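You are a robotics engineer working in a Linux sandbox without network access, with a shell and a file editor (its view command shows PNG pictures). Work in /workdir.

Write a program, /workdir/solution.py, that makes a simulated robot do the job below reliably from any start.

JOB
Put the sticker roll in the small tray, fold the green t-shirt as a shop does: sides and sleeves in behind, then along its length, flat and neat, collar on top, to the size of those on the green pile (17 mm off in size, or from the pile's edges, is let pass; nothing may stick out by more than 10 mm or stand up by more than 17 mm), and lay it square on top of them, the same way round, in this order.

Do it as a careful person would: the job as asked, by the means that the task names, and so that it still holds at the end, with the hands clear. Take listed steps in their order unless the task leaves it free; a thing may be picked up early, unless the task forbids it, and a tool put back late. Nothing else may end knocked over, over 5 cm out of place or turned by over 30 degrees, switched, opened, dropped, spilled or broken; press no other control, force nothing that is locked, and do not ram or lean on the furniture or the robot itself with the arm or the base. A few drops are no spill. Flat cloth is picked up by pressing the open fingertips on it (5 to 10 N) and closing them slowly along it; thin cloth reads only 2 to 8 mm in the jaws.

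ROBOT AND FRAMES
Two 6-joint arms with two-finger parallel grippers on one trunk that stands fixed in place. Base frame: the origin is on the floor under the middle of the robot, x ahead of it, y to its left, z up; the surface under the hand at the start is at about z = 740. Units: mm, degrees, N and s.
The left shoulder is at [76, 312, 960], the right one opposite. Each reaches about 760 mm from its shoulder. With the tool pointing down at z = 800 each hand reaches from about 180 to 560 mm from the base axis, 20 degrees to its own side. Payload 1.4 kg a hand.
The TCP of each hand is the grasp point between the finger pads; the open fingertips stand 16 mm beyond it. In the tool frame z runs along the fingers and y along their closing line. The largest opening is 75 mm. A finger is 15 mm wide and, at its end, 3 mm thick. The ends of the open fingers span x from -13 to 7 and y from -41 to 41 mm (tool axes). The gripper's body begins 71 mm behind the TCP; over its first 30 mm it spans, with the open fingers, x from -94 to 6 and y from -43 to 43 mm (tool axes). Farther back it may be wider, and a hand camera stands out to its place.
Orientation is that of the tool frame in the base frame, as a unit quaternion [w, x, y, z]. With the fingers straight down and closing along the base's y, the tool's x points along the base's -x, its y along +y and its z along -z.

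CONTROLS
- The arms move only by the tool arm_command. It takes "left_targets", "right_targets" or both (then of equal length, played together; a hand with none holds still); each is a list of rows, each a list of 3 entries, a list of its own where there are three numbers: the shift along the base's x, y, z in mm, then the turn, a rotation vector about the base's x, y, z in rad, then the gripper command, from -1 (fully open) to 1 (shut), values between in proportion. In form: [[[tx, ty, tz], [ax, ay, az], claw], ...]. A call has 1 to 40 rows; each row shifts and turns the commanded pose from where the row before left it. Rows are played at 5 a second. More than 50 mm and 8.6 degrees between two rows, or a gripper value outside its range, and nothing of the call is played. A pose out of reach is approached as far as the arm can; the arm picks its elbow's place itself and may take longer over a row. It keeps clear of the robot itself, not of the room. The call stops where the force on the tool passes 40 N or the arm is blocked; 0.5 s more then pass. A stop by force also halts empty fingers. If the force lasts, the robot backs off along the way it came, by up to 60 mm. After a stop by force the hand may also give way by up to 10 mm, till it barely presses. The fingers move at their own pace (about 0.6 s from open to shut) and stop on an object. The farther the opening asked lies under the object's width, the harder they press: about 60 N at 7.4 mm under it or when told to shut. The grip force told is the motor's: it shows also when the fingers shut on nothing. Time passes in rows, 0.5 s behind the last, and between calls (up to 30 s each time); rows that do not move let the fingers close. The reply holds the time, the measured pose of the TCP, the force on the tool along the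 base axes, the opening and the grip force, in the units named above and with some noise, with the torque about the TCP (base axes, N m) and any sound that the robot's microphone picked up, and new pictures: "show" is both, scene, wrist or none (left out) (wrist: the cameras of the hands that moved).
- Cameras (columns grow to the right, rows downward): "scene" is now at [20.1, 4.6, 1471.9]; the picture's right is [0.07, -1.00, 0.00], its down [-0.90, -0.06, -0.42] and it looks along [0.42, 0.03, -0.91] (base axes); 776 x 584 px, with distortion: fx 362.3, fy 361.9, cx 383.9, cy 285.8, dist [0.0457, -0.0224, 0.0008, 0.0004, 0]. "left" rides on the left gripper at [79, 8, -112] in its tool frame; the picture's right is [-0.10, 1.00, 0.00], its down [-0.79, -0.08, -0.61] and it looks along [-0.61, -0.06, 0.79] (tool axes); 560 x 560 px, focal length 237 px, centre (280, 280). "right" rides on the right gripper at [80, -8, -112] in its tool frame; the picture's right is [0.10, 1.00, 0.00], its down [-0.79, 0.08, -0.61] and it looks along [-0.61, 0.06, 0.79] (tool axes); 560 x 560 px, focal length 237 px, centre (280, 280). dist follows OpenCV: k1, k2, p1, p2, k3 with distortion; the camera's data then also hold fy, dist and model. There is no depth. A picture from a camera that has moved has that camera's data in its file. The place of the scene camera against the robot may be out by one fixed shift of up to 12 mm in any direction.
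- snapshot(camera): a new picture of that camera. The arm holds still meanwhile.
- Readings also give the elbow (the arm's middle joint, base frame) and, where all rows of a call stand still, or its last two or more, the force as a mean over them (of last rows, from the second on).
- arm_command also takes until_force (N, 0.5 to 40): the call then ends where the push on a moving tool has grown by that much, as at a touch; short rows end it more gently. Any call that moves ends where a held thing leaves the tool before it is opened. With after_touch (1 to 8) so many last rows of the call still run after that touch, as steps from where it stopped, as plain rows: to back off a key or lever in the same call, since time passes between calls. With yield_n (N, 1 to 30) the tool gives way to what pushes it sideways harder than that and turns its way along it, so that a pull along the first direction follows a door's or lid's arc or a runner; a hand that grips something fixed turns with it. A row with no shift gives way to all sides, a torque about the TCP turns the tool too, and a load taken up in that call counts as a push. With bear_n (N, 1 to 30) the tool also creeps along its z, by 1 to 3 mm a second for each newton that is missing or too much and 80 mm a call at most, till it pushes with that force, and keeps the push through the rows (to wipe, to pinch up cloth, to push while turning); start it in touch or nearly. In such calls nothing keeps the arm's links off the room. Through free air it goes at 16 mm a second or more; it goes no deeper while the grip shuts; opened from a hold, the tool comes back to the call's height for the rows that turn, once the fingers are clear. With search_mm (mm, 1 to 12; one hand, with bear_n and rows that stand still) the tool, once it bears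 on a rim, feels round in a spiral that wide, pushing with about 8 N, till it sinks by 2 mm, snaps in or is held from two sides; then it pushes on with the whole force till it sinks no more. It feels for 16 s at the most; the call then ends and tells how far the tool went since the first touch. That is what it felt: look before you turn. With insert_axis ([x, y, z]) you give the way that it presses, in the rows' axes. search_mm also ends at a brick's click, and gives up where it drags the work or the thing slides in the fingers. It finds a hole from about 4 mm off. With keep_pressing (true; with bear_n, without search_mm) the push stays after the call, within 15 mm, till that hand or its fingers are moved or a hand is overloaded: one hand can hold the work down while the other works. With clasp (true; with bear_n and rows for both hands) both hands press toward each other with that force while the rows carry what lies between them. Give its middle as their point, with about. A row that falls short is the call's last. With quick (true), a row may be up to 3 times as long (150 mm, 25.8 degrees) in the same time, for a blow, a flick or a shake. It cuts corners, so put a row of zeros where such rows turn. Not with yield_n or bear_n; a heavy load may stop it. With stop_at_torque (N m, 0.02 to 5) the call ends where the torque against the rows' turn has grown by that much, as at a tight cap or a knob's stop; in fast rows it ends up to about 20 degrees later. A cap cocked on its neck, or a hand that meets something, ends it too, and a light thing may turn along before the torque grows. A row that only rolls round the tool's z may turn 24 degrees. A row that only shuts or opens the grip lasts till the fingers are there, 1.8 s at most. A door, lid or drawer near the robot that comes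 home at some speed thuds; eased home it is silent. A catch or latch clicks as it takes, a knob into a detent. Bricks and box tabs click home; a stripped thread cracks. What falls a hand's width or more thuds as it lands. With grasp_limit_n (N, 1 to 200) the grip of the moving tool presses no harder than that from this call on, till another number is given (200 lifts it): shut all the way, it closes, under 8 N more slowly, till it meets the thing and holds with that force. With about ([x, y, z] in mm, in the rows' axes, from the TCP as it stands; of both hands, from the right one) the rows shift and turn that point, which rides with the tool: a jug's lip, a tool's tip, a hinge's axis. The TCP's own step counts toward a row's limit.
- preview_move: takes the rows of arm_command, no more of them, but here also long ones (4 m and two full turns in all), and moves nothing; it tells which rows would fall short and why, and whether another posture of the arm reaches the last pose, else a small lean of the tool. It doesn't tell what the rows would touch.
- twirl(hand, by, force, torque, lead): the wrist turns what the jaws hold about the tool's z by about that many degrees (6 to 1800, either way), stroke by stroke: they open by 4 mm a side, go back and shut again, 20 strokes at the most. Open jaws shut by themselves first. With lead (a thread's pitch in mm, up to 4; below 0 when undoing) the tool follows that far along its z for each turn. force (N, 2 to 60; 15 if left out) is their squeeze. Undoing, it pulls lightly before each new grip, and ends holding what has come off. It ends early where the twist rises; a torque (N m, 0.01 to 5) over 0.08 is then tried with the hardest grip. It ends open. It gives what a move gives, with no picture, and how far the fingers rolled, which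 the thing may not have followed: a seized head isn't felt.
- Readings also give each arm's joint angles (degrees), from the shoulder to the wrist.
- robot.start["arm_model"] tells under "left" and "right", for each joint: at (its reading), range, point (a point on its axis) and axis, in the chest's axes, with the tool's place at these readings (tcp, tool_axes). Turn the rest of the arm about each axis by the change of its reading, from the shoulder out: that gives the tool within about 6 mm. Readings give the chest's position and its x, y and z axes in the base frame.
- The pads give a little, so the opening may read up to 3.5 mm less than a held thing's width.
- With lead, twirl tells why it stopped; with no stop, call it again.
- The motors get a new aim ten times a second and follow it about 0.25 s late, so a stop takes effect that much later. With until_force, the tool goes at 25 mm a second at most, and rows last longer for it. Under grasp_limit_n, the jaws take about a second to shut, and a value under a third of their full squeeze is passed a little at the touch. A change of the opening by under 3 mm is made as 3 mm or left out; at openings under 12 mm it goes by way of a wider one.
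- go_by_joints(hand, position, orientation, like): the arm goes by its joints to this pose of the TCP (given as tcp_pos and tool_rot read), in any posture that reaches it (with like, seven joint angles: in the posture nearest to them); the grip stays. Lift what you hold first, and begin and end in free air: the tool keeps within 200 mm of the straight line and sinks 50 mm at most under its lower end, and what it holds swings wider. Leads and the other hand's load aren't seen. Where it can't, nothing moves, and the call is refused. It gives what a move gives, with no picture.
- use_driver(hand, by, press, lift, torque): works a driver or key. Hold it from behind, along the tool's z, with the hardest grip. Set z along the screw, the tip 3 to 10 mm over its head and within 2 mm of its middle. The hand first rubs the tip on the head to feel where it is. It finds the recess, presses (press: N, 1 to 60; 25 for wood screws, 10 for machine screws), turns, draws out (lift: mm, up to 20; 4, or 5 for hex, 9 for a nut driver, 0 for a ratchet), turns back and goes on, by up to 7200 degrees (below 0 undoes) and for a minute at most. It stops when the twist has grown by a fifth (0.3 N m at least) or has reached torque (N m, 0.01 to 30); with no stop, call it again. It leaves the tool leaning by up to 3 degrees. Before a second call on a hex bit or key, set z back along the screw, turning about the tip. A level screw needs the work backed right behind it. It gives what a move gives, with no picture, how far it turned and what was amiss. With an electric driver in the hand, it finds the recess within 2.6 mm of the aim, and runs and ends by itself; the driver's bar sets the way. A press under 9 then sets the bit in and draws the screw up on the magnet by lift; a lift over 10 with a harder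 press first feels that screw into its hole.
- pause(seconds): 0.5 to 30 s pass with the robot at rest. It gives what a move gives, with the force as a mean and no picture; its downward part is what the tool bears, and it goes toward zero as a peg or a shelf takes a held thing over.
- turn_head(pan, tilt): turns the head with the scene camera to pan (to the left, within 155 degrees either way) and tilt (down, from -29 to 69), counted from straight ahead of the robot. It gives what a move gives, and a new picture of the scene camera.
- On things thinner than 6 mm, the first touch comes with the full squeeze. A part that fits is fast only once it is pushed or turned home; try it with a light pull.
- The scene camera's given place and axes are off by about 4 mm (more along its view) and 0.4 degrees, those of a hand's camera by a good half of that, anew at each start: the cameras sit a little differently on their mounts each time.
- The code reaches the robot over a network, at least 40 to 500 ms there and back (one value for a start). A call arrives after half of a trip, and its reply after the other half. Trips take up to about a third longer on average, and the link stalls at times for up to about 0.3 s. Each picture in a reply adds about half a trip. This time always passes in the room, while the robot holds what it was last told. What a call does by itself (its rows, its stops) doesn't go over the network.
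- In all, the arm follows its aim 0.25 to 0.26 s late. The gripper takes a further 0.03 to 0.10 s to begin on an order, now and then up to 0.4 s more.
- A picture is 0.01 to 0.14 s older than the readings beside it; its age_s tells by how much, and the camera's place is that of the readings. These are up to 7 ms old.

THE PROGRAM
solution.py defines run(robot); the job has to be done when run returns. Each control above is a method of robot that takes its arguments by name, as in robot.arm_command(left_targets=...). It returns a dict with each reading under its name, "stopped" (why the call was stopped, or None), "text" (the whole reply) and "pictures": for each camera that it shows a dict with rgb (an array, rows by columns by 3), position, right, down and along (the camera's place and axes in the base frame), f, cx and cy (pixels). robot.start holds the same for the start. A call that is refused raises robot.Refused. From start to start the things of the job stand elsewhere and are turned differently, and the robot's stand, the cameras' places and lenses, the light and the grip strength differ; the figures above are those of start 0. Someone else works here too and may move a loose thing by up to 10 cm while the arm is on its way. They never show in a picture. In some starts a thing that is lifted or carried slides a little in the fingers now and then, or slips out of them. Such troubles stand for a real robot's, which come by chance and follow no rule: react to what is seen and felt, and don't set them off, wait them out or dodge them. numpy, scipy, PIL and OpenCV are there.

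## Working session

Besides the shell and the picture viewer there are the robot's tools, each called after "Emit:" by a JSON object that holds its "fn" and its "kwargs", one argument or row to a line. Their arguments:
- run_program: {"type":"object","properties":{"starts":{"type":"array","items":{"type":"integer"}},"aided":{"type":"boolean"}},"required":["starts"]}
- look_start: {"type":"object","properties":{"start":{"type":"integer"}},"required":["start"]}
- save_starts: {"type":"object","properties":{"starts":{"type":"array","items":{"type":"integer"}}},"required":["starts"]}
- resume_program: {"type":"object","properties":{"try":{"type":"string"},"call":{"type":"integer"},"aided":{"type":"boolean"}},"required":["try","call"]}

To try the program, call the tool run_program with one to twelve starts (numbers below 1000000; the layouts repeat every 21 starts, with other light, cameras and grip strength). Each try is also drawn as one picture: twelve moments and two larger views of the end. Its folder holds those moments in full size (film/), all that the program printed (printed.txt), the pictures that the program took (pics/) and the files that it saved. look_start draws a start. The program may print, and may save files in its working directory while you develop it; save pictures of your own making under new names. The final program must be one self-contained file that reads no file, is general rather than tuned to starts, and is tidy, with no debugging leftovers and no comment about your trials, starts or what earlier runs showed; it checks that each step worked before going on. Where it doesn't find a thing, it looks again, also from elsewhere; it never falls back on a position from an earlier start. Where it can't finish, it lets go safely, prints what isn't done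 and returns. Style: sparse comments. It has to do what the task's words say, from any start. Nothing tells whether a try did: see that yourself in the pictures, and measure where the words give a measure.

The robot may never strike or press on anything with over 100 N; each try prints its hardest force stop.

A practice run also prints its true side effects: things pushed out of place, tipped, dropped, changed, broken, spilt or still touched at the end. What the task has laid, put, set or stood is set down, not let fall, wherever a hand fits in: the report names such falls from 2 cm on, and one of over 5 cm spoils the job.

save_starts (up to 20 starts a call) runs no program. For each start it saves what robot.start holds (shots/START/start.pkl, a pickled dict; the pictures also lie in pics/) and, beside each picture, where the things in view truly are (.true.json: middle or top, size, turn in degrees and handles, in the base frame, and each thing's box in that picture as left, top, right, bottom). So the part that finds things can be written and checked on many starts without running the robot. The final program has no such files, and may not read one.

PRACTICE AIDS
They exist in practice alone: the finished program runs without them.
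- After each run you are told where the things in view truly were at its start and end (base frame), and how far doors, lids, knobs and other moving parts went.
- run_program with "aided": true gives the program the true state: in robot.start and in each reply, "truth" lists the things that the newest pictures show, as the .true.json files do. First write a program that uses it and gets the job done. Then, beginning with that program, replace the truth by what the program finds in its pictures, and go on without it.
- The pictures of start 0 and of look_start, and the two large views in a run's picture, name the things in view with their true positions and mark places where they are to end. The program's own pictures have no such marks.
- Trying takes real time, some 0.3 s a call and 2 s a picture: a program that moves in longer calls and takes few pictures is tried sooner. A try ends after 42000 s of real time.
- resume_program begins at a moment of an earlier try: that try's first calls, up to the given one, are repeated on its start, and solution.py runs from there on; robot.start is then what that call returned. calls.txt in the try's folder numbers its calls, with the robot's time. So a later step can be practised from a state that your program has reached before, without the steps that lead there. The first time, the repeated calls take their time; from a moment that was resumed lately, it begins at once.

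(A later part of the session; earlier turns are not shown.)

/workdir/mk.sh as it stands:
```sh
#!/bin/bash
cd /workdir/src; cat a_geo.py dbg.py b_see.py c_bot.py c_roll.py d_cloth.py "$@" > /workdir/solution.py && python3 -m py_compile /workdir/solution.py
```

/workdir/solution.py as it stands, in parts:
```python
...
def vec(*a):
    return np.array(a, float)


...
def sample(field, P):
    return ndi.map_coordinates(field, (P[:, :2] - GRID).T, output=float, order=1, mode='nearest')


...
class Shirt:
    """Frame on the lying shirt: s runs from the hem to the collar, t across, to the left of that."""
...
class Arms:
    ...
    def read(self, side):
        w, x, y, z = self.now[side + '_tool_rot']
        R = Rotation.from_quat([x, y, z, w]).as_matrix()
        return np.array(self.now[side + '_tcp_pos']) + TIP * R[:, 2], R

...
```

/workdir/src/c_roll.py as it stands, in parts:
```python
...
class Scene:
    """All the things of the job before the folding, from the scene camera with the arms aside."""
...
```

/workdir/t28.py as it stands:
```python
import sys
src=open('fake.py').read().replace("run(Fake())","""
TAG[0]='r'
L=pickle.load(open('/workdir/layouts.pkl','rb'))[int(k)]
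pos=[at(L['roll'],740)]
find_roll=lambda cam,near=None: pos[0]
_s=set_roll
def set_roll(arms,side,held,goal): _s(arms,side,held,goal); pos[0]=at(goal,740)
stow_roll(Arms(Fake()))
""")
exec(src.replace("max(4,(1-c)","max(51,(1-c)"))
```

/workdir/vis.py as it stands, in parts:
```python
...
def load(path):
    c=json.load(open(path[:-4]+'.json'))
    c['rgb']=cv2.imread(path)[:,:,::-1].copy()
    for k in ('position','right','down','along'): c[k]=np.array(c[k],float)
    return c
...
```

Emit:
{"fn": "run_program", "kwargs": {
  "starts": [0,1,2,3,7,9,11,14,15,16,18,19],
  "aided": true
}}

```text
start 0: the program crashed; ended at 5 s after 4 calls; force stops 0; side effects: none; picture: runs/023_start0/film.png
truly, at the start (base frame, mm): sticker roll middle [529.0, 326.0, 754.0], turned 89.0 degrees; green t-shirt middle [449.0, 51.0, 742.0], its own corners (two of the hem, then the upper outer ends) [[615.0, 283.0, 742.0], [282.0, 283.0, 742.0], [196.0, -63.0, 743.0], [701.0, -63.0, 743.0]], the middle of its top edge [448.0, -151.0, 742.0], 100% lying open; folded green t-shirt middle [395.0, -293.0, 771.0], turned -88.0 degrees; folded green t-shirt middle [396.0, -287.0, 750.0], turned -91.0 degrees; small tray middle [611.0, -279.0, 751.0], turned 167.0 degrees
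truly, at the end (base frame, mm): sticker roll middle [529.0, 326.0, 754.0], turned 89.0 degrees; prize dish top [611.0, -279.0, 744.0], turned 167.0 degrees; green t-shirt middle [449.0, 51.0, 742.0], its own corners (two of the hem, then the upper outer ends) [[615.0, 283.0, 742.0], [282.0, 283.0, 742.0], [196.0, -63.0, 743.0], [701.0, -63.0, 743.0]], the middle of its top edge [448.0, -151.0, 742.0], 100% lying open; folded green t-shirt middle [395.0, -293.0, 771.0], turned -88.0 degrees; folded green t-shirt middle [396.0, -287.0, 750.0], turned -91.0 degrees
Traceback (most recent call last):
  File "solution.py", line 1256, in run
    scene = stow_roll(arms) if not P['dry'] else Scene(arms)
            ~~~~~~~~~^^^^^^
  File "solution.py", line 943, in stow_roll
    scene = Scene(arms)
  File "solution.py", line 987, in __init__
    dbg('SCENE', self.roll, self.tray, self.pile.middle, self.shirt.origin)
                                                         ^^^^^^^^^^
AttributeError: 'Scene' object has no attribute 'shirt'

start 1: the program crashed; ended at 5 s after 6 calls; force stops 0; side effects: none; picture: runs/023_start1/film.png
truly, at the start (base frame, mm): sticker roll middle [339.0, 261.0, 754.0], turned 170.0 degrees; prize dish top [627.0, -376.0, 744.0], turned -180.0 degrees; green t-shirt middle [427.0, -12.0, 742.0], its own corners (two of the hem, then the upper outer ends) [[577.0, 231.0, 742.0], [245.0, 208.0, 742.0], [184.0, -144.0, 743.0], [687.0, -109.0, 743.0]], the middle of its top edge [442.0, -214.0, 742.0], 100% lying open; folded green t-shirt middle [424.0, -375.0, 771.0], turned -83.0 degrees; folded green t-shirt middle [424.0, -367.0, 750.0], turned -86.0 degrees; small tray middle [627.0, -376.0, 751.0],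 turned -180.0 degrees
truly, at the end (base frame, mm): sticker roll middle [339.0, 261.0, 754.0], turned 170.0 degrees; prize dish top [627.0, -376.0, 744.0], turned -180.0 degrees; green t-shirt middle [427.0, -12.0, 742.0], its own corners (two of the hem, then the upper outer ends) [[577.0, 231.0, 742.0], [245.0, 208.0, 742.0], [184.0, -144.0, 743.0], [687.0, -109.0, 743.0]], the middle of its top edge [442.0, -214.0, 742.0], 100% lying open; folded green t-shirt middle [424.0, -375.0, 771.0], turned -83.0 degrees; folded green t-shirt middle [424.0, -367.0, 750.0], turned -86.0 degrees
Traceback (most recent call last):
  File "solution.py", line 1256, in run
    scene = stow_roll(arms) if not P['dry'] else Scene(arms)
            ~~~~~~~~~^^^^^^
  File "solution.py", line 943, in stow_roll
    scene = Scene(arms)
  File "solution.py", line 987, in __init__
    dbg('SCENE', self.roll, self.tray, self.pile.middle, self.shirt.origin)
                                                         ^^^^^^^^^^
AttributeError: 'Scene' object has no attribute 'shirt'

start 2: the program crashed; ended at 5 s after 6 calls; force stops 0; side effects: none; picture: runs/023_start2/film.png
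truly, at the start (base frame, mm): sticker roll middle [323.0, 312.0, 754.0], turned 46.0 degrees; prize dish top [631.0, -318.0, 744.0], turned -166.0 degrees; green t-shirt middle [405.0, 5.0, 742.0], its own corners (two of the hem, then the upper outer ends) [[525.0, 264.0, 742.0], [198.0, 202.0, 742.0], [179.0, -155.0, 743.0], [675.0, -60.0, 743.0]], the middle of its top edge [443.0, -194.0, 742.0], 100% lying open; folded green t-shirt middle [423.0, -343.0, 771.0], turned -85.0 degrees; folded green t-shirt middle [421.0, -342.0, 750.0], turned -88.0 degrees
truly, at the end (base frame, mm): sticker roll middle [323.0, 312.0, 754.0], turned 46.0 degrees; prize dish top [631.0, -318.0, 744.0], turned -166.0 degrees; green t-shirt middle [405.0, 5.0, 742.0], its own corners (two of the hem, then the upper outer ends) [[525.0, 264.0, 742.0], [198.0, 202.0, 742.0], [179.0, -155.0, 743.0], [675.0, -60.0, 743.0]], the middle of its top edge [443.0, -194.0, 742.0], 100% lying open; folded green t-shirt middle [423.0, -343.0, 771.0], turned -85.0 degrees; folded green t-shirt middle [421.0, -342.0, 750.0], turned -88.0 degrees
Traceback (most recent call last):
  File "solution.py", line 1256, in run
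    scene = stow_roll(arms) if not P['dry'] else Scene(arms)
            ~~~~~~~~~^^^^^^
  File "solution.py", line 943, in stow_roll
    scene = Scene(arms)
  File "solution.py", line 987, in __init__
    dbg('SCENE', self.roll, self.tray, self.pile.middle, self.shirt.origin)
                                                         ^^^^^^^^^^
AttributeError: 'Scene' object has no attribute 'shirt'

start 3: the program crashed; ended at 4 s after 4 calls; force stops 0; side effects: none; picture: runs/023_start3/film.png
truly, at the start (base frame, mm): sticker roll middle [402.0, 421.0, 754.0], turned 55.0 degrees; prize dish top [621.0, -303.0, 744.0], turned 170.0 degrees; green t-shirt middle [415.0, 85.0, 742.0], its own corners (two of the hem, then the upper outer ends) [[553.0, 335.0, 742.0], [222.0, 295.0, 742.0], [178.0, -59.0, 743.0], [679.0, 1.0, 743.0]], the middle of its top edge [439.0, -116.0, 742.0], 100% lying open; folded green t-shirt middle [406.0, -259.0, 771.0], turned -86.0 degrees; folded green t-shirt middle [405.0, -256.0, 750.0], turned -89.0 degrees; small tray middle [621.0, -303.0, 751.0], turned 170.0 degrees
truly, at the end (base frame, mm): sticker roll middle [402.0, 421.0, 754.0], turned 55.0 degrees; prize dish top [621.0, -303.0, 744.0], turned 170.0 degrees; green t-shirt middle [415.0, 85.0, 742.0], its own corners (two of the hem, then the upper outer ends) [[553.0, 335.0, 742.0], [222.0, 295.0, 742.0], [178.0, -59.0, 743.0], [679.0, 1.0, 743.0]], the middle of its top edge [439.0, -116.0, 742.0], 100% lying open; folded green t-shirt middle [406.0, -259.0, 771.0], turned -86.0 degrees; folded green t-shirt middle [405.0, -256.0, 750.0], turned -89.0 degrees
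Traceback (most recent call last):
  File "solution.py", line 1256, in run
    scene = stow_roll(arms) if not P['dry'] else Scene(arms)
            ~~~~~~~~~^^^^^^
  File "solution.py", line 943, in stow_roll
    scene = Scene(arms)
  File "solution.py", line 987, in __init__
    dbg('SCENE', self.roll, self.tray, self.pile.middle, self.shirt.origin)
                                                         ^^^^^^^^^^
AttributeError: 'Scene' object has no attribute 'shirt'

start 7: the program crashed; ended at 5 s after 4 calls; force stops 0; side effects: none; picture: runs/023_start7/film.png
truly, at the start (base frame, mm): sticker roll middle [441.0, 458.0, 754.0], turned 69.0 degrees; prize dish top [636.0, -193.0, 744.0], turned -175.0 degrees; green t-shirt middle [416.0, 119.0, 742.0], its own corners (two of the hem, then the upper outer ends) [[547.0, 372.0, 742.0], [217.0, 324.0, 742.0], [183.0, -31.0, 743.0], [682.0, 42.0, 743.0]], the middle of its top edge [445.0, -82.0, 742.0], 100% lying open; folded green t-shirt middle [423.0, -240.0, 771.0], turned -70.0 degrees; folded green t-shirt middle [421.0, -232.0, 750.0], turned -72.0 degrees; small tray middle [636.0, -193.0, 751.0], turned -175.0 degrees
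truly, at the end (base frame, mm): sticker roll middle [441.0, 458.0, 754.0], turned 69.0 degrees; prize dish top [636.0, -193.0, 744.0], turned -175.0 degrees; green t-shirt middle [416.0, 119.0, 742.0], its own corners (two of the hem, then the upper outer ends) [[547.0, 372.0, 742.0], [217.0, 324.0, 742.0], [183.0, -31.0, 743.0], [682.0, 42.0, 743.0]], the middle of its top edge [445.0, -82.0, 742.0], 100% lying open; folded green t-shirt middle [423.0, -240.0, 771.0], turned -70.0 degrees; folded green t-shirt middle [421.0, -232.0, 750.0], turned -72.0 degrees
Traceback (most recent call last):
  File "solution.py", line 1256, in run
    scene = stow_roll(arms) if not P['dry'] else Scene(arms)
            ~~~~~~~~~^^^^^^
  File "solution.py", line 943, in stow_roll
    scene = Scene(arms)
  File "solution.py", line 987, in __init__
    dbg('SCENE', self.roll, self.tray, self.pile.middle, self.shirt.origin)
                                                         ^^^^^^^^^^
AttributeError: 'Scene' object has no attribute 'shirt'

start 9: the program crashed; ended at 5 s after 4 calls; force stops 0; side effects: none; picture: runs/023_start9/film.png
truly, at the start (base frame, mm): sticker roll middle [525.0, 240.0, 754.0], turned -62.0 degrees; prize dish top [646.0, -423.0, 744.0], turned -176.0 degrees; green t-shirt middle [422.0, -74.0, 742.0], its own corners (two of the hem, then the upper outer ends) [[554.0, 179.0, 742.0], [224.0, 132.0, 742.0], [188.0, -223.0, 743.0], [688.0, -152.0, 743.0]], the middle of its top edge [450.0, -275.0, 742.0], 100% lying open; folded green t-shirt middle [437.0, -443.0, 771.0], turned -81.0 degrees; folded green t-shirt middle [437.0, -437.0, 750.0], turned -84.0 degrees; footstool leg middle [567.0, 572.0, 619.0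], turned -176.0 degrees; small tray middle [646.0, -423.0, 751.0], turned -176.0 degrees
truly, at the end (base frame, mm): sticker roll middle [525.0, 240.0, 754.0], turned -62.0 degrees; prize dish top [646.0, -423.0, 744.0], turned -176.0 degrees; green t-shirt middle [422.0, -74.0, 742.0], its own corners (two of the hem, then the upper outer ends) [[554.0, 179.0, 742.0], [224.0, 132.0, 742.0], [188.0, -223.0, 743.0], [688.0, -152.0, 743.0]], the middle of its top edge [450.0, -275.0, 742.0], 100% lying open; folded green t-shirt middle [437.0, -443.0, 771.0], turned -81.0 degrees; folded green t-shirt middle [437.0, -437.0, 750.0], turned -84.0 degrees
Traceback (most recent call last):
  File "solution.py", line 1256, in run
    scene = stow_roll(arms) if not P['dry'] else Scene(arms)
            ~~~~~~~~~^^^^^^
  File "solution.py", line 943, in stow_roll
    scene = Scene(arms)
  File "solution.py", line 987, in __init__
    dbg('SCENE', self.roll, self.tray, self.pile.middle, self.shirt.origin)
                                                         ^^^^^^^^^^
AttributeError: 'Scene' object has no attribute 'shirt'

start 11: the program crashed; ended at 6 s after 6 calls; force stops 0; side effects: none; picture: runs/023_start11/film.png
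truly, at the start (base frame, mm): sticker roll middle [457.0, 261.0, 754.0], turned -150.0 degrees; prize dish top [637.0, -403.0, 744.0], turned 180.0 degrees; green t-shirt middle [438.0, -67.0, 742.0], its own corners (two of the hem, then the upper outer ends) [[587.0, 177.0, 742.0], [255.0, 152.0, 742.0], [195.0, -200.0, 743.0], [698.0, -162.0, 743.0]], the middle of its top edge [453.0, -269.0, 742.0], 100% lying open; folded green t-shirt middle [423.0, -410.0, 771.0], turned -95.0 degrees; folded green t-shirt middle [421.0, -412.0, 750.0], turned -98.0 degrees
truly, at the end (base frame, mm): sticker roll middle [457.0, 261.0, 754.0], turned -150.0 degrees; prize dish top [637.0, -403.0, 744.0], turned 180.0 degrees; green t-shirt middle [438.0, -67.0, 742.0], its own corners (two of the hem, then the upper outer ends) [[587.0, 177.0, 742.0], [255.0, 152.0, 742.0], [195.0, -200.0, 743.0], [698.0, -162.0, 743.0]], the middle of its top edge [453.0, -269.0, 742.0], 100% lying open; folded green t-shirt middle [423.0, -410.0, 771.0], turned -95.0 degrees; folded green t-shirt middle [421.0, -412.0, 750.0], turned -98.0 degrees
Traceback (most recent call last):
  File "solution.py", line 1256, in run
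    scene = stow_roll(arms) if not P['dry'] else Scene(arms)
            ~~~~~~~~~^^^^^^
  File "solution.py", line 943, in stow_roll
    scene = Scene(arms)
  File "solution.py", line 987, in __init__
    dbg('SCENE', self.roll, self.tray, self.pile.middle, self.shirt.origin)
                                                         ^^^^^^^^^^
AttributeError: 'Scene' object has no attribute 'shirt'

start 14: the program crashed; ended at 4 s after 4 calls; force stops 0; side effects: none; picture: runs/023_start14/film.png
truly, at the start (base frame, mm): sticker roll middle [501.0, 201.0, 754.0], turned -74.0 degrees; green t-shirt middle [487.0, -137.0, 742.0], its own corners (two of the hem, then the upper outer ends) [[661.0, 90.0, 742.0], [328.0, 100.0, 742.0], [232.0, -244.0, 743.0], [736.0, -259.0, 743.0]], the middle of its top edge [481.0, -339.0, 742.0], 100% lying open; folded green t-shirt middle [446.0, -491.0, 771.0], turned -96.0 degrees; folded green t-shirt middle [445.0, -489.0, 750.0], turned -99.0 degrees
truly, at the end (base frame, mm): sticker roll middle [501.0, 201.0, 754.0], turned -74.0 degrees; prize dish top [650.0, -519.0, 744.0], turned 174.0 degrees; green t-shirt middle [487.0, -137.0, 742.0], its own corners (two of the hem, then the upper outer ends) [[661.0, 90.0, 742.0], [328.0, 100.0, 742.0], [232.0, -244.0, 743.0], [736.0, -259.0, 743.0]], the middle of its top edge [481.0, -339.0, 742.0], 100% lying open; folded green t-shirt middle [446.0, -491.0, 771.0], turned -96.0 degrees; folded green t-shirt middle [445.0, -489.0, 750.0], turned -99.0 degrees
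Traceback (most recent call last):
  File "solution.py", line 1256, in run
    scene = stow_roll(arms) if not P['dry'] else Scene(arms)
            ~~~~~~~~~^^^^^^
  File "solution.py", line 943, in stow_roll
    scene = Scene(arms)
  File "solution.py", line 987, in __init__
    dbg('SCENE', self.roll, self.tray, self.pile.middle, self.shirt.origin)
                                                         ^^^^^^^^^^
AttributeError: 'Scene' object has no attribute 'shirt'

start 15: the program crashed; ended at 5 s after 4 calls; force stops 0; side effects: none; picture: runs/023_start15/film.png
truly, at the start (base frame, mm): sticker roll middle [477.0, 339.0, 754.0], turned 177.0 degrees; prize dish top [601.0, -375.0, 744.0], turned 168.0 degrees; green t-shirt middle [447.0, 44.0, 742.0], its own corners (two of the hem, then the upper outer ends) [[618.0, 272.0, 742.0], [285.0, 279.0, 742.0], [192.0, -66.0, 743.0], [697.0, -76.0, 743.0]], the middle of its top edge [443.0, -159.0, 742.0], 100% lying open; folded green t-shirt middle [394.0, -313.0, 771.0], turned -96.0 degrees; folded green t-shirt middle [392.0, -311.0, 750.0], turned -98.0 degrees
truly, at the end (base frame, mm): sticker roll middle [477.0, 339.0, 754.0], turned 177.0 degrees; prize dish top [601.0, -375.0, 744.0], turned 168.0 degrees; green t-shirt middle [447.0, 44.0, 742.0], its own corners (two of the hem, then the upper outer ends) [[618.0, 272.0, 742.0], [285.0, 279.0, 742.0], [192.0, -66.0, 743.0], [697.0, -76.0, 743.0]], the middle of its top edge [443.0, -159.0, 742.0], 100% lying open; folded green t-shirt middle [394.0, -313.0, 771.0], turned -96.0 degrees; folded green t-shirt middle [392.0, -311.0, 750.0], turned -98.0 degrees; small tray middle [601.0, -375.0, 751.0], turned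 168.0 degrees
Traceback (most recent call last):
  File "solution.py", line 1256, in run
    scene = stow_roll(arms) if not P['dry'] else Scene(arms)
            ~~~~~~~~~^^^^^^
  File "solution.py", line 943, in stow_roll
    scene = Scene(arms)
  File "solution.py", line 987, in __init__
    dbg('SCENE', self.roll, self.tray, self.pile.middle, self.shirt.origin)
                                                         ^^^^^^^^^^
AttributeError: 'Scene' object has no attribute 'shirt'

start 16: the program crashed; ended at 5 s after 4 calls; force stops 0; side effects: none; picture: runs/023_start16/film.png
truly, at the start (base frame, mm): sticker roll middle [454.0, 321.0, 754.0], turned 3.0 degrees; prize dish top [642.0, -269.0, 744.0], turned -175.0 degrees; green t-shirt middle [419.0, 39.0, 742.0], its own corners (two of the hem, then the upper outer ends) [[548.0, 294.0, 742.0], [219.0, 243.0, 742.0], [186.0, -112.0, 743.0], [685.0, -36.0, 743.0]], the middle of its top edge [449.0, -161.0, 742.0], 100% lying open; folded green t-shirt middle [430.0, -314.0, 771.0], turned -75.0 degrees; folded green t-shirt middle [429.0, -305.0, 750.0], turned -78.0 degrees; small tray middle [642.0, -269.0, 751.0], turned -175.0 degrees
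truly, at the end (base frame, mm): sticker roll middle [454.0, 321.0, 754.0], turned 3.0 degrees; prize dish top [642.0, -269.0, 744.0], turned -175.0 degrees; green t-shirt middle [419.0, 39.0, 742.0], its own corners (two of the hem, then the upper outer ends) [[548.0, 294.0, 742.0], [219.0, 243.0, 742.0], [186.0, -112.0, 743.0], [685.0, -36.0, 743.0]], the middle of its top edge [449.0, -161.0, 742.0], 100% lying open; folded green t-shirt middle [430.0, -314.0, 771.0], turned -75.0 degrees; folded green t-shirt middle [429.0, -305.0, 750.0], turned -78.0 degrees
Traceback (most recent call last):
  File "solution.py", line 1256, in run
    scene = stow_roll(arms) if not P['dry'] else Scene(arms)
            ~~~~~~~~~^^^^^^
  File "solution.py", line 943, in stow_roll
    scene = Scene(arms)
  File "solution.py", line 987, in __init__
    dbg('SCENE', self.roll, self.tray, self.pile.middle, self.shirt.origin)
                                                         ^^^^^^^^^^
AttributeError: 'Scene' object has no attribute 'shirt'

start 18: the program crashed; ended at 5 s after 6 calls; force stops 0; side effects: none; picture: runs/023_start18/film.png
truly, at the start (base frame, mm): sticker roll middle [405.0, 351.0, 754.0], turned -90.0 degrees; prize dish top [640.0, -318.0, 744.0], turned -174.0 degrees; green t-shirt middle [412.0, 42.0, 742.0], its own corners (two of the hem, then the upper outer ends) [[540.0, 297.0, 742.0], [211.0, 245.0, 742.0], [181.0, -111.0, 743.0], [679.0, -32.0, 743.0]], the middle of its top edge [444.0, -158.0, 742.0], 100% lying open; folded green t-shirt middle [433.0, -318.0, 771.0], turned -79.0 degrees; folded green t-shirt middle [433.0, -311.0, 750.0], turned -81.0 degrees
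truly, at the end (base frame, mm): sticker roll middle [405.0, 351.0, 754.0], turned -90.0 degrees; prize dish top [640.0, -318.0, 744.0], turned -174.0 degrees; green t-shirt middle [412.0, 42.0, 742.0], its own corners (two of the hem, then the upper outer ends) [[540.0, 297.0, 742.0], [211.0, 245.0, 742.0], [181.0, -111.0, 743.0], [679.0, -32.0, 743.0]], the middle of its top edge [444.0, -158.0, 742.0], 100% lying open; folded green t-shirt middle [433.0, -318.0, 771.0], turned -79.0 degrees; folded green t-shirt middle [433.0, -311.0, 750.0], turned -81.0 degrees
Traceback (most recent call last):
  File "solution.py", line 1256, in run
    scene = stow_roll(arms) if not P['dry'] else Scene(arms)
            ~~~~~~~~~^^^^^^
  File "solution.py", line 943, in stow_roll
    scene = Scene(arms)
  File "solution.py", line 987, in __init__
    dbg('SCENE', self.roll, self.tray, self.pile.middle, self.shirt.origin)
                                                         ^^^^^^^^^^
AttributeError: 'Scene' object has no attribute 'shirt'

start 19: the program crashed; ended at 7 s after 6 calls; force stops 0; side effects: none; picture: runs/023_start19/film.png
truly, at the start (base frame, mm): sticker roll middle [358.0, 361.0, 754.0], turned -148.0 degrees; prize dish top [657.0, -239.0, 744.0], turned -175.0 degrees; green t-shirt middle [427.0, 90.0, 742.0], its own corners (two of the hem, then the upper outer ends) [[555.0, 345.0, 742.0], [226.0, 293.0, 742.0], [196.0, -63.0, 743.0], [694.0, 17.0, 743.0]], the middle of its top edge [459.0, -110.0, 742.0], 100% lying open; folded green t-shirt middle [462.0, -289.0, 771.0], turned -82.0 degrees; folded green t-shirt middle [461.0, -284.0, 750.0], turned -84.0 degrees
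truly, at the end (base frame, mm): sticker roll middle [358.0, 361.0, 754.0], turned -148.0 degrees; prize dish top [657.0, -239.0, 744.0], turned -175.0 degrees; green t-shirt middle [427.0, 90.0, 742.0], its own corners (two of the hem, then the upper outer ends) [[555.0, 345.0, 742.0], [226.0, 293.0, 742.0], [196.0, -63.0, 743.0], [694.0, 17.0, 743.0]], the middle of its top edge [459.0, -110.0, 742.0], 100% lying open; folded green t-shirt middle [462.0, -289.0, 771.0], turned -82.0 degrees; folded green t-shirt middle [461.0, -284.0, 750.0], turned -84.0 degrees
Traceback (most recent call last):
  File "solution.py", line 1256, in run
    scene = stow_roll(arms) if not P['dry'] else Scene(arms)
            ~~~~~~~~~^^^^^^
  File "solution.py", line 943, in stow_roll
    scene = Scene(arms)
  File "solution.py", line 987, in __init__
    dbg('SCENE', self.roll, self.tray, self.pile.middle, self.shirt.origin)
                                                         ^^^^^^^^^^
AttributeError: 'Scene' object has no attribute 'shirt'
```

```bash
cd /workdir && sed -i 's/, self.pile.middle, self.shirt.origin)/, self.pile.middle)/' src/c_roll.py && ./mk.sh x1.py && python3 t28.py 3 | grep -c ROLL && python3 fake.py 3 | tail -2 | cut -c1-80
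cat > t29.py <<'E'
import glob,os
from vis import load
os.chdir('/tmp/fk'); exec(open('/workdir/solution.py').read())
class A:
    blocks={}
    def overview(s): return s.cam
for f in sorted(glob.glob('/workdir/runs/023_*/map0.png')):
    a=A(); a.cam=load(f); dbg_pic=lambda *a:None
    s=Scene(a); sh=Shirt(s.layout,s.cloth)
    print(f.split('/')[3],s.roll.round(),s.tray.round(),s.pile.middle.round(),[sample(s.table,vec(243+d,60,0)[None]).round()[0] for d in (0,20,40,60)])
E
python3 t29.py
```

```text
4
END no truth

023_start0 [529. 333. 740.] [ 618. -276.  744.] [ 399. -287.  778.] [np.float64(-56.0), np.float64(-76.0), np.float64(-96.0), np.float64(-116.0)]
023_start1 [339. 272. 740.] [ 631. -369.  744.] [ 423. -364.  778.] [np.float64(-58.0), np.float64(-78.0), np.float64(-98.0), np.float64(-118.0)]
023_start11 [468. 258. 740.] [ 649. -412.  744.] [ 429. -413.  778.] [np.float64(-47.0), np.float64(-67.0), np.float64(-87.0), np.float64(-107.0)]
023_start14 [498. 203. 740.] [ 658. -527.  744.] [ 449. -495.  778.] [np.float64(5.0), np.float64(-11.0), np.float64(-28.0), np.float64(-45.0)]
023_start15 [493. 341. 740.] [ 629. -384.  744.] [ 413. -317.  778.] [np.float64(-41.0), np.float64(-61.0), np.float64(-81.0), np.float64(-101.0)]
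023_start16 [449. 325. 740.] [ 643. -265.  744.] [ 427. -308.  778.] [np.float64(-60.0), np.float64(-80.0), np.float64(-100.0), np.float64(-120.0)]
023_start18 [405. 355. 740.] [ 645. -325.  744.] [ 431. -320.  778.] [np.float64(-60.0), np.float64(-81.0), np.float64(-100.0), np.float64(-120.0)]
023_start19 [366. 367. 740.] [ 675. -239.  744.] [ 473. -287.  778.] [np.float64(-47.0), np.float64(-67.0), np.float64(-87.0), np.float64(-107.0)]
023_start2 [329. 320. 740.] [ 648. -319.  744.] [ 430. -341.  778.] [np.float64(-53.0), np.float64(-73.0), np.float64(-93.0), np.float64(-113.0)]
023_start3 [401. 419. 740.] [ 618. -307.  744.] [ 400. -258.  778.] [np.float64(-60.0), np.float64(-80.0), np.float64(-100.0), np.float64(-120.0)]
023_start7 [448. 456. 740.] [ 645. -197.  744.] [ 428. -241.  778.] [np.float64(-48.0), np.float64(-68.0), np.float64(-88.0), np.float64(-108.0)]
023_start9 [512. 244. 740.] [ 631. -416.  744.] [ 415. -433.  778.] [np.float64(-68.0), np.float64(-88.0), np.float64(-108.0), np.float64(-128.0)]
```

Emit:
{"fn": "run_program", "kwargs": {
  "starts": [0,1,2,3,7,9,11,14,15,16,18,19],
  "aided": true
}}

```text
start 0: the program crashed; ended at 67 s after 48 calls; force stops 0; side effects: none; picture: runs/024_start0/film.png
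truly, at the start (base frame, mm): sticker roll middle [529.0, 326.0, 754.0], turned 89.0 degrees; green t-shirt middle [449.0, 51.0, 742.0], its own corners (two of the hem, then the upper outer ends) [[615.0, 283.0, 742.0], [282.0, 283.0, 742.0], [196.0, -63.0, 743.0], [701.0, -63.0, 743.0]], the middle of its top edge [448.0, -151.0, 742.0], 100% lying open; folded green t-shirt middle [395.0, -293.0, 771.0], turned -88.0 degrees; folded green t-shirt middle [396.0, -287.0, 750.0], turned -91.0 degrees; small tray middle [611.0, -279.0, 751.0], turned 167.0 degrees
truly, at the end (base frame, mm): sticker roll middle [614.0, -273.0, 758.0], turned 11.0 degrees; prize dish top [611.0, -279.0, 744.0], turned 167.0 degrees; green t-shirt middle [449.0, 51.0, 742.0], its own corners (two of the hem, then the upper outer ends) [[615.0, 283.0, 742.0], [282.0, 283.0, 742.0], [196.0, -63.0, 743.0], [701.0, -64.0, 743.0]], the middle of its top edge [448.0, -151.0, 742.0], 100% lying open; folded green t-shirt middle [395.0, -293.0, 771.0], turned -88.0 degrees; folded green t-shirt middle [396.0, -287.0, 750.0], turned -91.0 degrees
Traceback (most recent call last):
  File "solution.py", line 1256, in run
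    scene = stow_roll(arms) if not P['dry'] else Scene(arms)
            ~~~~~~~~~^^^^^^
  File "solution.py", line 943, in stow_roll
    scene = Scene(arms)
  File "solution.py", line 989, in __init__
    arms.blocks['tray'] = at(self.tray, TRAY_FLOOR + ROLL_HEIGHT), way(0), TRAY_SIDE, TRAY_SIDE
                          ~~^^^^^^^^^^^^^^^^^^^^^^^^^^^^^^^^^^^^^
  File "solution.py", line 35, in at
    return vec(p[0], p[1], z)
               ~^^^
TypeError: 'NoneType' object is not subscriptable

start 1: the program ran to its end; ended at 239 s after 187 calls; force stops 0; side effects: prize pile was pushed out of place; picture: runs/024_start1/film.png
truly, at the start (base frame, mm): sticker roll middle [339.0, 261.0, 754.0], turned 170.0 degrees; prize dish top [627.0, -376.0, 744.0], turned -180.0 degrees; green t-shirt middle [427.0, -12.0, 742.0], its own corners (two of the hem, then the upper outer ends) [[577.0, 231.0, 742.0], [245.0, 208.0, 742.0], [184.0, -144.0, 743.0], [687.0, -109.0, 743.0]], the middle of its top edge [442.0, -214.0, 742.0], 100% lying open; folded green t-shirt middle [424.0, -375.0, 771.0], turned -83.0 degrees; folded green t-shirt middle [424.0, -367.0, 750.0], turned -86.0 degrees; small tray middle [627.0, -376.0, 751.0], turned -180.0 degrees
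truly, at the end (base frame, mm): sticker roll middle [624.0, -370.0, 758.0], turned 88.0 degrees; prize dish top [627.0, -376.0, 744.0], turned -180.0 degrees; green t-shirt middle [401.0, -286.0, 794.0], its own corners (two of the hem, then the upper outer ends) [[482.0, -192.0, 789.0], [483.0, -300.0, 784.0], [476.0, -241.0, 783.0], [441.0, -340.0, 800.0]], the middle of its top edge [511.0, -265.0, 783.0], 28% lying open; folded green t-shirt middle [409.0, -284.0, 771.0], turned -83.0 degrees; folded green t-shirt middle [412.0, -278.0, 750.0], turned -84.0 degrees

start 2: the program ran to its end; ended at 203 s after 156 calls; force stops 0; side effects: prize pile was pushed out of place; prize tee is still touched; picture: runs/024_start2/film.png
truly, at the start (base frame, mm): sticker roll middle [323.0, 312.0, 754.0], turned 46.0 degrees; prize dish top [631.0, -318.0, 744.0], turned -166.0 degrees; green t-shirt middle [405.0, 5.0, 742.0], its own corners (two of the hem, then the upper outer ends) [[525.0, 264.0, 742.0], [198.0, 202.0, 742.0], [179.0, -155.0, 743.0], [675.0, -60.0, 743.0]], the middle of its top edge [443.0, -194.0, 742.0], 100% lying open; folded green t-shirt middle [423.0, -343.0, 771.0], turned -85.0 degrees; folded green t-shirt middle [421.0, -342.0, 750.0], turned -88.0 degrees
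truly, at the end (base frame, mm): sticker roll middle [641.0, -310.0, 758.0], turned -35.0 degrees; prize dish top [631.0, -318.0, 744.0], turned -166.0 degrees; green t-shirt middle [406.0, -262.0, 799.0], its own corners (two of the hem, then the upper outer ends) [[500.0, -182.0, 790.0], [514.0, -290.0, 787.0], [470.0, -241.0, 789.0], [417.0, -318.0, 794.0]], the middle of its top edge [511.0, -263.0, 789.0], 23% lying open; folded green t-shirt middle [413.0, -271.0, 771.0], turned -83.0 degrees; folded green t-shirt middle [412.0, -269.0, 750.0], turned -83.0 degrees; small tray middle [631.0, -318.0, 751.0], turned -166.0 degrees
failed ['d'] the shirt's print does not show on the pile

start 3: the program ran to its end; ended at 183 s after 137 calls; force stops 0; side effects: prize tee is still touched; picture: runs/024_start3/film.png
truly, at the start (base frame, mm): sticker roll middle [402.0, 421.0, 754.0], turned 55.0 degrees; prize dish top [621.0, -303.0, 744.0], turned 170.0 degrees; green t-shirt middle [415.0, 85.0, 742.0], its own corners (two of the hem, then the upper outer ends) [[553.0, 335.0, 742.0], [222.0, 295.0, 742.0], [178.0, -59.0, 743.0], [679.0, 1.0, 743.0]], the middle of its top edge [439.0, -116.0, 742.0], 100% lying open; folded green t-shirt middle [406.0, -259.0, 771.0], turned -86.0 degrees; folded green t-shirt middle [405.0, -256.0, 750.0], turned -89.0 degrees; small tray middle [621.0, -303.0, 751.0], turned 170.0 degrees
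truly, at the end (base frame, mm): sticker roll middle [613.0, -311.0, 758.0], turned -41.0 degrees; prize dish top [621.0, -303.0, 744.0], turned 170.0 degrees; green t-shirt middle [399.0, -257.0, 800.0], its own corners (two of the hem, then the upper outer ends) [[493.0, -164.0, 789.0], [507.0, -271.0, 792.0], [441.0, -203.0, 796.0], [415.0, -320.0, 802.0]], the middle of its top edge [500.0, -263.0, 796.0], 24% lying open; folded green t-shirt middle [406.0, -259.0, 771.0], turned -86.0 degrees; folded green t-shirt middle [405.0, -256.0, 750.0], turned -89.0 degrees; small tray middle [621.0, -303.0, 751.0], turned 170.0 degrees
failed ['d'] the shirt's print does not show on the pile

start 7: the program ran to its end; ended at 239 s after 174 calls; force stops 0; side effects: none; picture: runs/024_start7/film.png
truly, at the start (base frame, mm): sticker roll middle [441.0, 458.0, 754.0], turned 69.0 degrees; prize dish top [636.0, -193.0, 744.0], turned -175.0 degrees; green t-shirt middle [416.0, 119.0, 742.0], its own corners (two of the hem, then the upper outer ends) [[547.0, 372.0, 742.0], [217.0, 324.0, 742.0], [183.0, -31.0, 743.0], [682.0, 42.0, 743.0]], the middle of its top edge [445.0, -82.0, 742.0], 100% lying open; folded green t-shirt middle [423.0, -240.0, 771.0], turned -70.0 degrees; folded green t-shirt middle [421.0, -232.0, 750.0], turned -72.0 degrees; small tray middle [636.0, -193.0, 751.0], turned -175.0 degrees
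truly, at the end (base frame, mm): sticker roll middle [639.0, -182.0, 758.0], turned -23.0 degrees; prize dish top [636.0, -193.0, 744.0], turned -175.0 degrees; green t-shirt middle [403.0, -226.0, 795.0], its own corners (two of the hem, then the upper outer ends) [[490.0, -149.0, 786.0], [498.0, -219.0, 788.0], [441.0, -152.0, 790.0], [432.0, -282.0, 794.0]], the middle of its top edge [515.0, -207.0, 791.0], 26% lying open; folded green t-shirt middle [411.0, -233.0, 771.0], turned -78.0 degrees; folded green t-shirt middle [414.0, -226.0, 750.0], turned -77.0 degrees

start 9: the program ran to its end; ended at 301 s after 189 calls; force stops 0; side effects: prize pile was pushed out of place; picture: runs/024_start9/film.png
truly, at the start (base frame, mm): sticker roll middle [525.0, 240.0, 754.0], turned -62.0 degrees; prize dish top [646.0, -423.0, 744.0], turned -176.0 degrees; green t-shirt middle [422.0, -74.0, 742.0], its own corners (two of the hem, then the upper outer ends) [[554.0, 179.0, 742.0], [224.0, 132.0, 742.0], [188.0, -223.0, 743.0], [688.0, -152.0, 743.0]], the middle of its top edge [450.0, -275.0, 742.0], 100% lying open; folded green t-shirt middle [437.0, -443.0, 771.0], turned -81.0 degrees; folded green t-shirt middle [437.0, -437.0, 750.0], turned -84.0 degrees; footstool leg middle [567.0, 572.0, 619.0], turned -176.0 degrees; small tray middle [646.0, -423.0, 751.0], turned -176.0 degrees
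truly, at the end (base frame, mm): sticker roll middle [639.0, -422.0, 758.0], turned -140.0 degrees; prize dish top [646.0, -423.0, 744.0], turned -176.0 degrees; green t-shirt middle [392.0, -289.0, 794.0], its own corners (two of the hem, then the upper outer ends) [[450.0, -219.0, 790.0], [474.0, -299.0, 785.0], [445.0, -259.0, 785.0], [462.0, -329.0, 801.0]], the middle of its top edge [515.0, -278.0, 783.0], 28% lying open; folded green t-shirt middle [414.0, -292.0, 771.0], turned -80.0 degrees; folded green t-shirt middle [413.0, -286.0, 750.0], turned -80.0 degrees

start 11: the program ran to its end; ended at 217 s after 150 calls; force stops 0; side effects: prize pile was pushed out of place; prize tee is still touched; picture: runs/024_start11/film.png
truly, at the start (base frame, mm): sticker roll middle [457.0, 261.0, 754.0], turned -150.0 degrees; prize dish top [637.0, -403.0, 744.0], turned 180.0 degrees; green t-shirt middle [438.0, -67.0, 742.0], its own corners (two of the hem, then the upper outer ends) [[587.0, 177.0, 742.0], [255.0, 152.0, 742.0], [195.0, -200.0, 743.0], [698.0, -162.0, 743.0]], the middle of its top edge [453.0, -269.0, 742.0], 100% lying open; folded green t-shirt middle [423.0, -410.0, 771.0], turned -95.0 degrees; folded green t-shirt middle [421.0, -412.0, 750.0], turned -98.0 degrees
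truly, at the end (base frame, mm): sticker roll middle [636.0, -394.0, 758.0], turned 134.0 degrees; prize dish top [637.0, -403.0, 744.0], turned 180.0 degrees; green t-shirt middle [422.0, -260.0, 799.0], its own corners (two of the hem, then the upper outer ends) [[506.0, -222.0, 787.0], [517.0, -281.0, 787.0], [482.0, -206.0, 797.0], [445.0, -327.0, 803.0]], the middle of its top edge [528.0, -277.0, 783.0], 24% lying open; folded green t-shirt middle [428.0, -262.0, 771.0], turned -93.0 degrees; folded green t-shirt middle [427.0, -262.0, 750.0], turned -93.0 degrees; small tray middle [637.0, -403.0, 751.0], turned 180.0 degrees
failed ['d'] the shirt's print does not show on the pile

start 14: the program ran to its end; ended at 117 s after 84 calls; force stops 0; side effects: prize tee is still touched; picture: runs/024_start14/film.png
truly, at the start (base frame, mm): sticker roll middle [501.0, 201.0, 754.0], turned -74.0 degrees; green t-shirt middle [487.0, -137.0, 742.0], its own corners (two of the hem, then the upper outer ends) [[661.0, 90.0, 742.0], [328.0, 100.0, 742.0], [232.0, -244.0, 743.0], [736.0, -259.0, 743.0]], the middle of its top edge [481.0, -339.0, 742.0], 100% lying open; folded green t-shirt middle [446.0, -491.0, 771.0], turned -96.0 degrees; folded green t-shirt middle [445.0, -489.0, 750.0], turned -99.0 degrees
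truly, at the end (base frame, mm): sticker roll middle [655.0, -515.0, 758.0], turned -156.0 degrees; prize dish top [650.0, -519.0, 744.0], turned 174.0 degrees; green t-shirt middle [501.0, 187.0, 959.0], its own corners (two of the hem, then the upper outer ends) [[318.0, 119.0, 853.0], [277.0, 145.0, 1031.0], [595.0, 169.0, 943.0], [595.0, 199.0, 761.0]], the middle of its top edge [685.0, 191.0, 1012.0], 18% lying open
Trying again: the roll slipped out of the fingers.
failed ['a'] a place is out of reach

start 15: the program ran to its end; ended at 261 s after 190 calls; force stops 0; side effects: none; picture: runs/024_start15/film.png
truly, at the start (base frame, mm): sticker roll middle [477.0, 339.0, 754.0], turned 177.0 degrees; prize dish top [601.0, -375.0, 744.0], turned 168.0 degrees; green t-shirt middle [447.0, 44.0, 742.0], its own corners (two of the hem, then the upper outer ends) [[618.0, 272.0, 742.0], [285.0, 279.0, 742.0], [192.0, -66.0, 743.0], [697.0, -76.0, 743.0]], the middle of its top edge [443.0, -159.0, 742.0], 100% lying open; folded green t-shirt middle [394.0, -313.0, 771.0], turned -96.0 degrees; folded green t-shirt middle [392.0, -311.0, 750.0], turned -98.0 degrees
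truly, at the end (base frame, mm): sticker roll middle [614.0, -379.0, 758.0], turned 79.0 degrees; prize dish top [601.0, -375.0, 744.0], turned 168.0 degrees; green t-shirt middle [384.0, -265.0, 798.0], its own corners (two of the hem, then the upper outer ends) [[475.0, -213.0, 790.0], [488.0, -297.0, 786.0], [438.0, -199.0, 798.0], [393.0, -319.0, 795.0]], the middle of its top edge [487.0, -272.0, 783.0], 23% lying open; folded green t-shirt middle [394.0, -265.0, 771.0], turned -95.0 degrees; folded green t-shirt middle [396.0, -260.0, 750.0], turned -94.0 degrees

start 16: the program ran to its end; ended at 285 s after 185 calls; force stops 0; side effects: none; picture: runs/024_start16/film.png
truly, at the start (base frame, mm): sticker roll middle [454.0, 321.0, 754.0], turned 3.0 degrees; prize dish top [642.0, -269.0, 744.0], turned -175.0 degrees; green t-shirt middle [419.0, 39.0, 742.0], its own corners (two of the hem, then the upper outer ends) [[548.0, 294.0, 742.0], [219.0, 243.0, 742.0], [186.0, -112.0, 743.0], [685.0, -36.0, 743.0]], the middle of its top edge [449.0, -161.0, 742.0], 100% lying open; folded green t-shirt middle [430.0, -314.0, 771.0], turned -75.0 degrees; folded green t-shirt middle [429.0, -305.0, 750.0], turned -78.0 degrees; small tray middle [642.0, -269.0, 751.0], turned -175.0 degrees
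truly, at the end (base frame, mm): sticker roll middle [640.0, -269.0, 758.0], turned -72.0 degrees; prize dish top [642.0, -269.0, 744.0], turned -175.0 degrees; green t-shirt middle [413.0, -287.0, 793.0], its own corners (two of the hem, then the upper outer ends) [[485.0, -207.0, 783.0], [509.0, -274.0, 786.0], [478.0, -222.0, 787.0], [460.0, -344.0, 801.0]], the middle of its top edge [529.0, -275.0, 783.0], 27% lying open; folded green t-shirt middle [423.0, -293.0, 771.0], turned -74.0 degrees; folded green t-shirt middle [422.0, -286.0, 750.0], turned -75.0 degrees

start 18: the program ran to its end; ended at 227 s after 187 calls; force stops 0; side effects: none; picture: runs/024_start18/film.png
truly, at the start (base frame, mm): sticker roll middle [405.0, 351.0, 754.0], turned -90.0 degrees; prize dish top [640.0, -318.0, 744.0], turned -174.0 degrees; green t-shirt middle [412.0, 42.0, 742.0], its own corners (two of the hem, then the upper outer ends) [[540.0, 297.0, 742.0], [211.0, 245.0, 742.0], [181.0, -111.0, 743.0], [679.0, -32.0, 743.0]], the middle of its top edge [444.0, -158.0, 742.0], 100% lying open; folded green t-shirt middle [433.0, -318.0, 771.0], turned -79.0 degrees; folded green t-shirt middle [433.0, -311.0, 750.0], turned -81.0 degrees
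truly, at the end (base frame, mm): sticker roll middle [639.0, -324.0, 758.0], turned 177.0 degrees; prize dish top [640.0, -318.0, 744.0], turned -174.0 degrees; green t-shirt middle [410.0, -293.0, 794.0], its own corners (two of the hem, then the upper outer ends) [[502.0, -194.0, 797.0], [516.0, -293.0, 790.0], [467.0, -258.0, 789.0], [413.0, -366.0, 795.0]], the middle of its top edge [519.0, -301.0, 794.0], 28% lying open; folded green t-shirt middle [419.0, -299.0, 771.0], turned -87.0 degrees; folded green t-shirt middle [418.0, -274.0, 750.0], turned -83.0 degrees

start 19: the program ran to its end; ended at 237 s after 150 calls; force stops 0; side effects: prize tee is still touched; picture: runs/024_start19/film.png
truly, at the start (base frame, mm): sticker roll middle [358.0, 361.0, 754.0], turned -148.0 degrees; prize dish top [657.0, -239.0, 744.0], turned -175.0 degrees; green t-shirt middle [427.0, 90.0, 742.0], its own corners (two of the hem, then the upper outer ends) [[555.0, 345.0, 742.0], [226.0, 293.0, 742.0], [196.0, -63.0, 743.0], [694.0, 17.0, 743.0]], the middle of its top edge [459.0, -110.0, 742.0], 100% lying open; folded green t-shirt middle [462.0, -289.0, 771.0], turned -82.0 degrees; folded green t-shirt middle [461.0, -284.0, 750.0], turned -84.0 degrees
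truly, at the end (base frame, mm): sticker roll middle [665.0, -228.0, 758.0], turned 120.0 degrees; prize dish top [657.0, -239.0, 744.0], turned -175.0 degrees; green t-shirt middle [456.0, -235.0, 800.0], its own corners (two of the hem, then the upper outer ends) [[550.0, -201.0, 783.0], [565.0, -234.0, 787.0], [481.0, -160.0, 798.0], [491.0, -295.0, 798.0]], the middle of its top edge [552.0, -224.0, 800.0], 20% lying open; folded green t-shirt middle [455.0, -240.0, 771.0], turned -76.0 degrees; folded green t-shirt middle [455.0, -234.0, 750.0], turned -79.0 degrees; small tray middle [657.0, -239.0, 751.0], turned -175.0 degrees
failed ['d'] the shirt's print does not show on the pile
```

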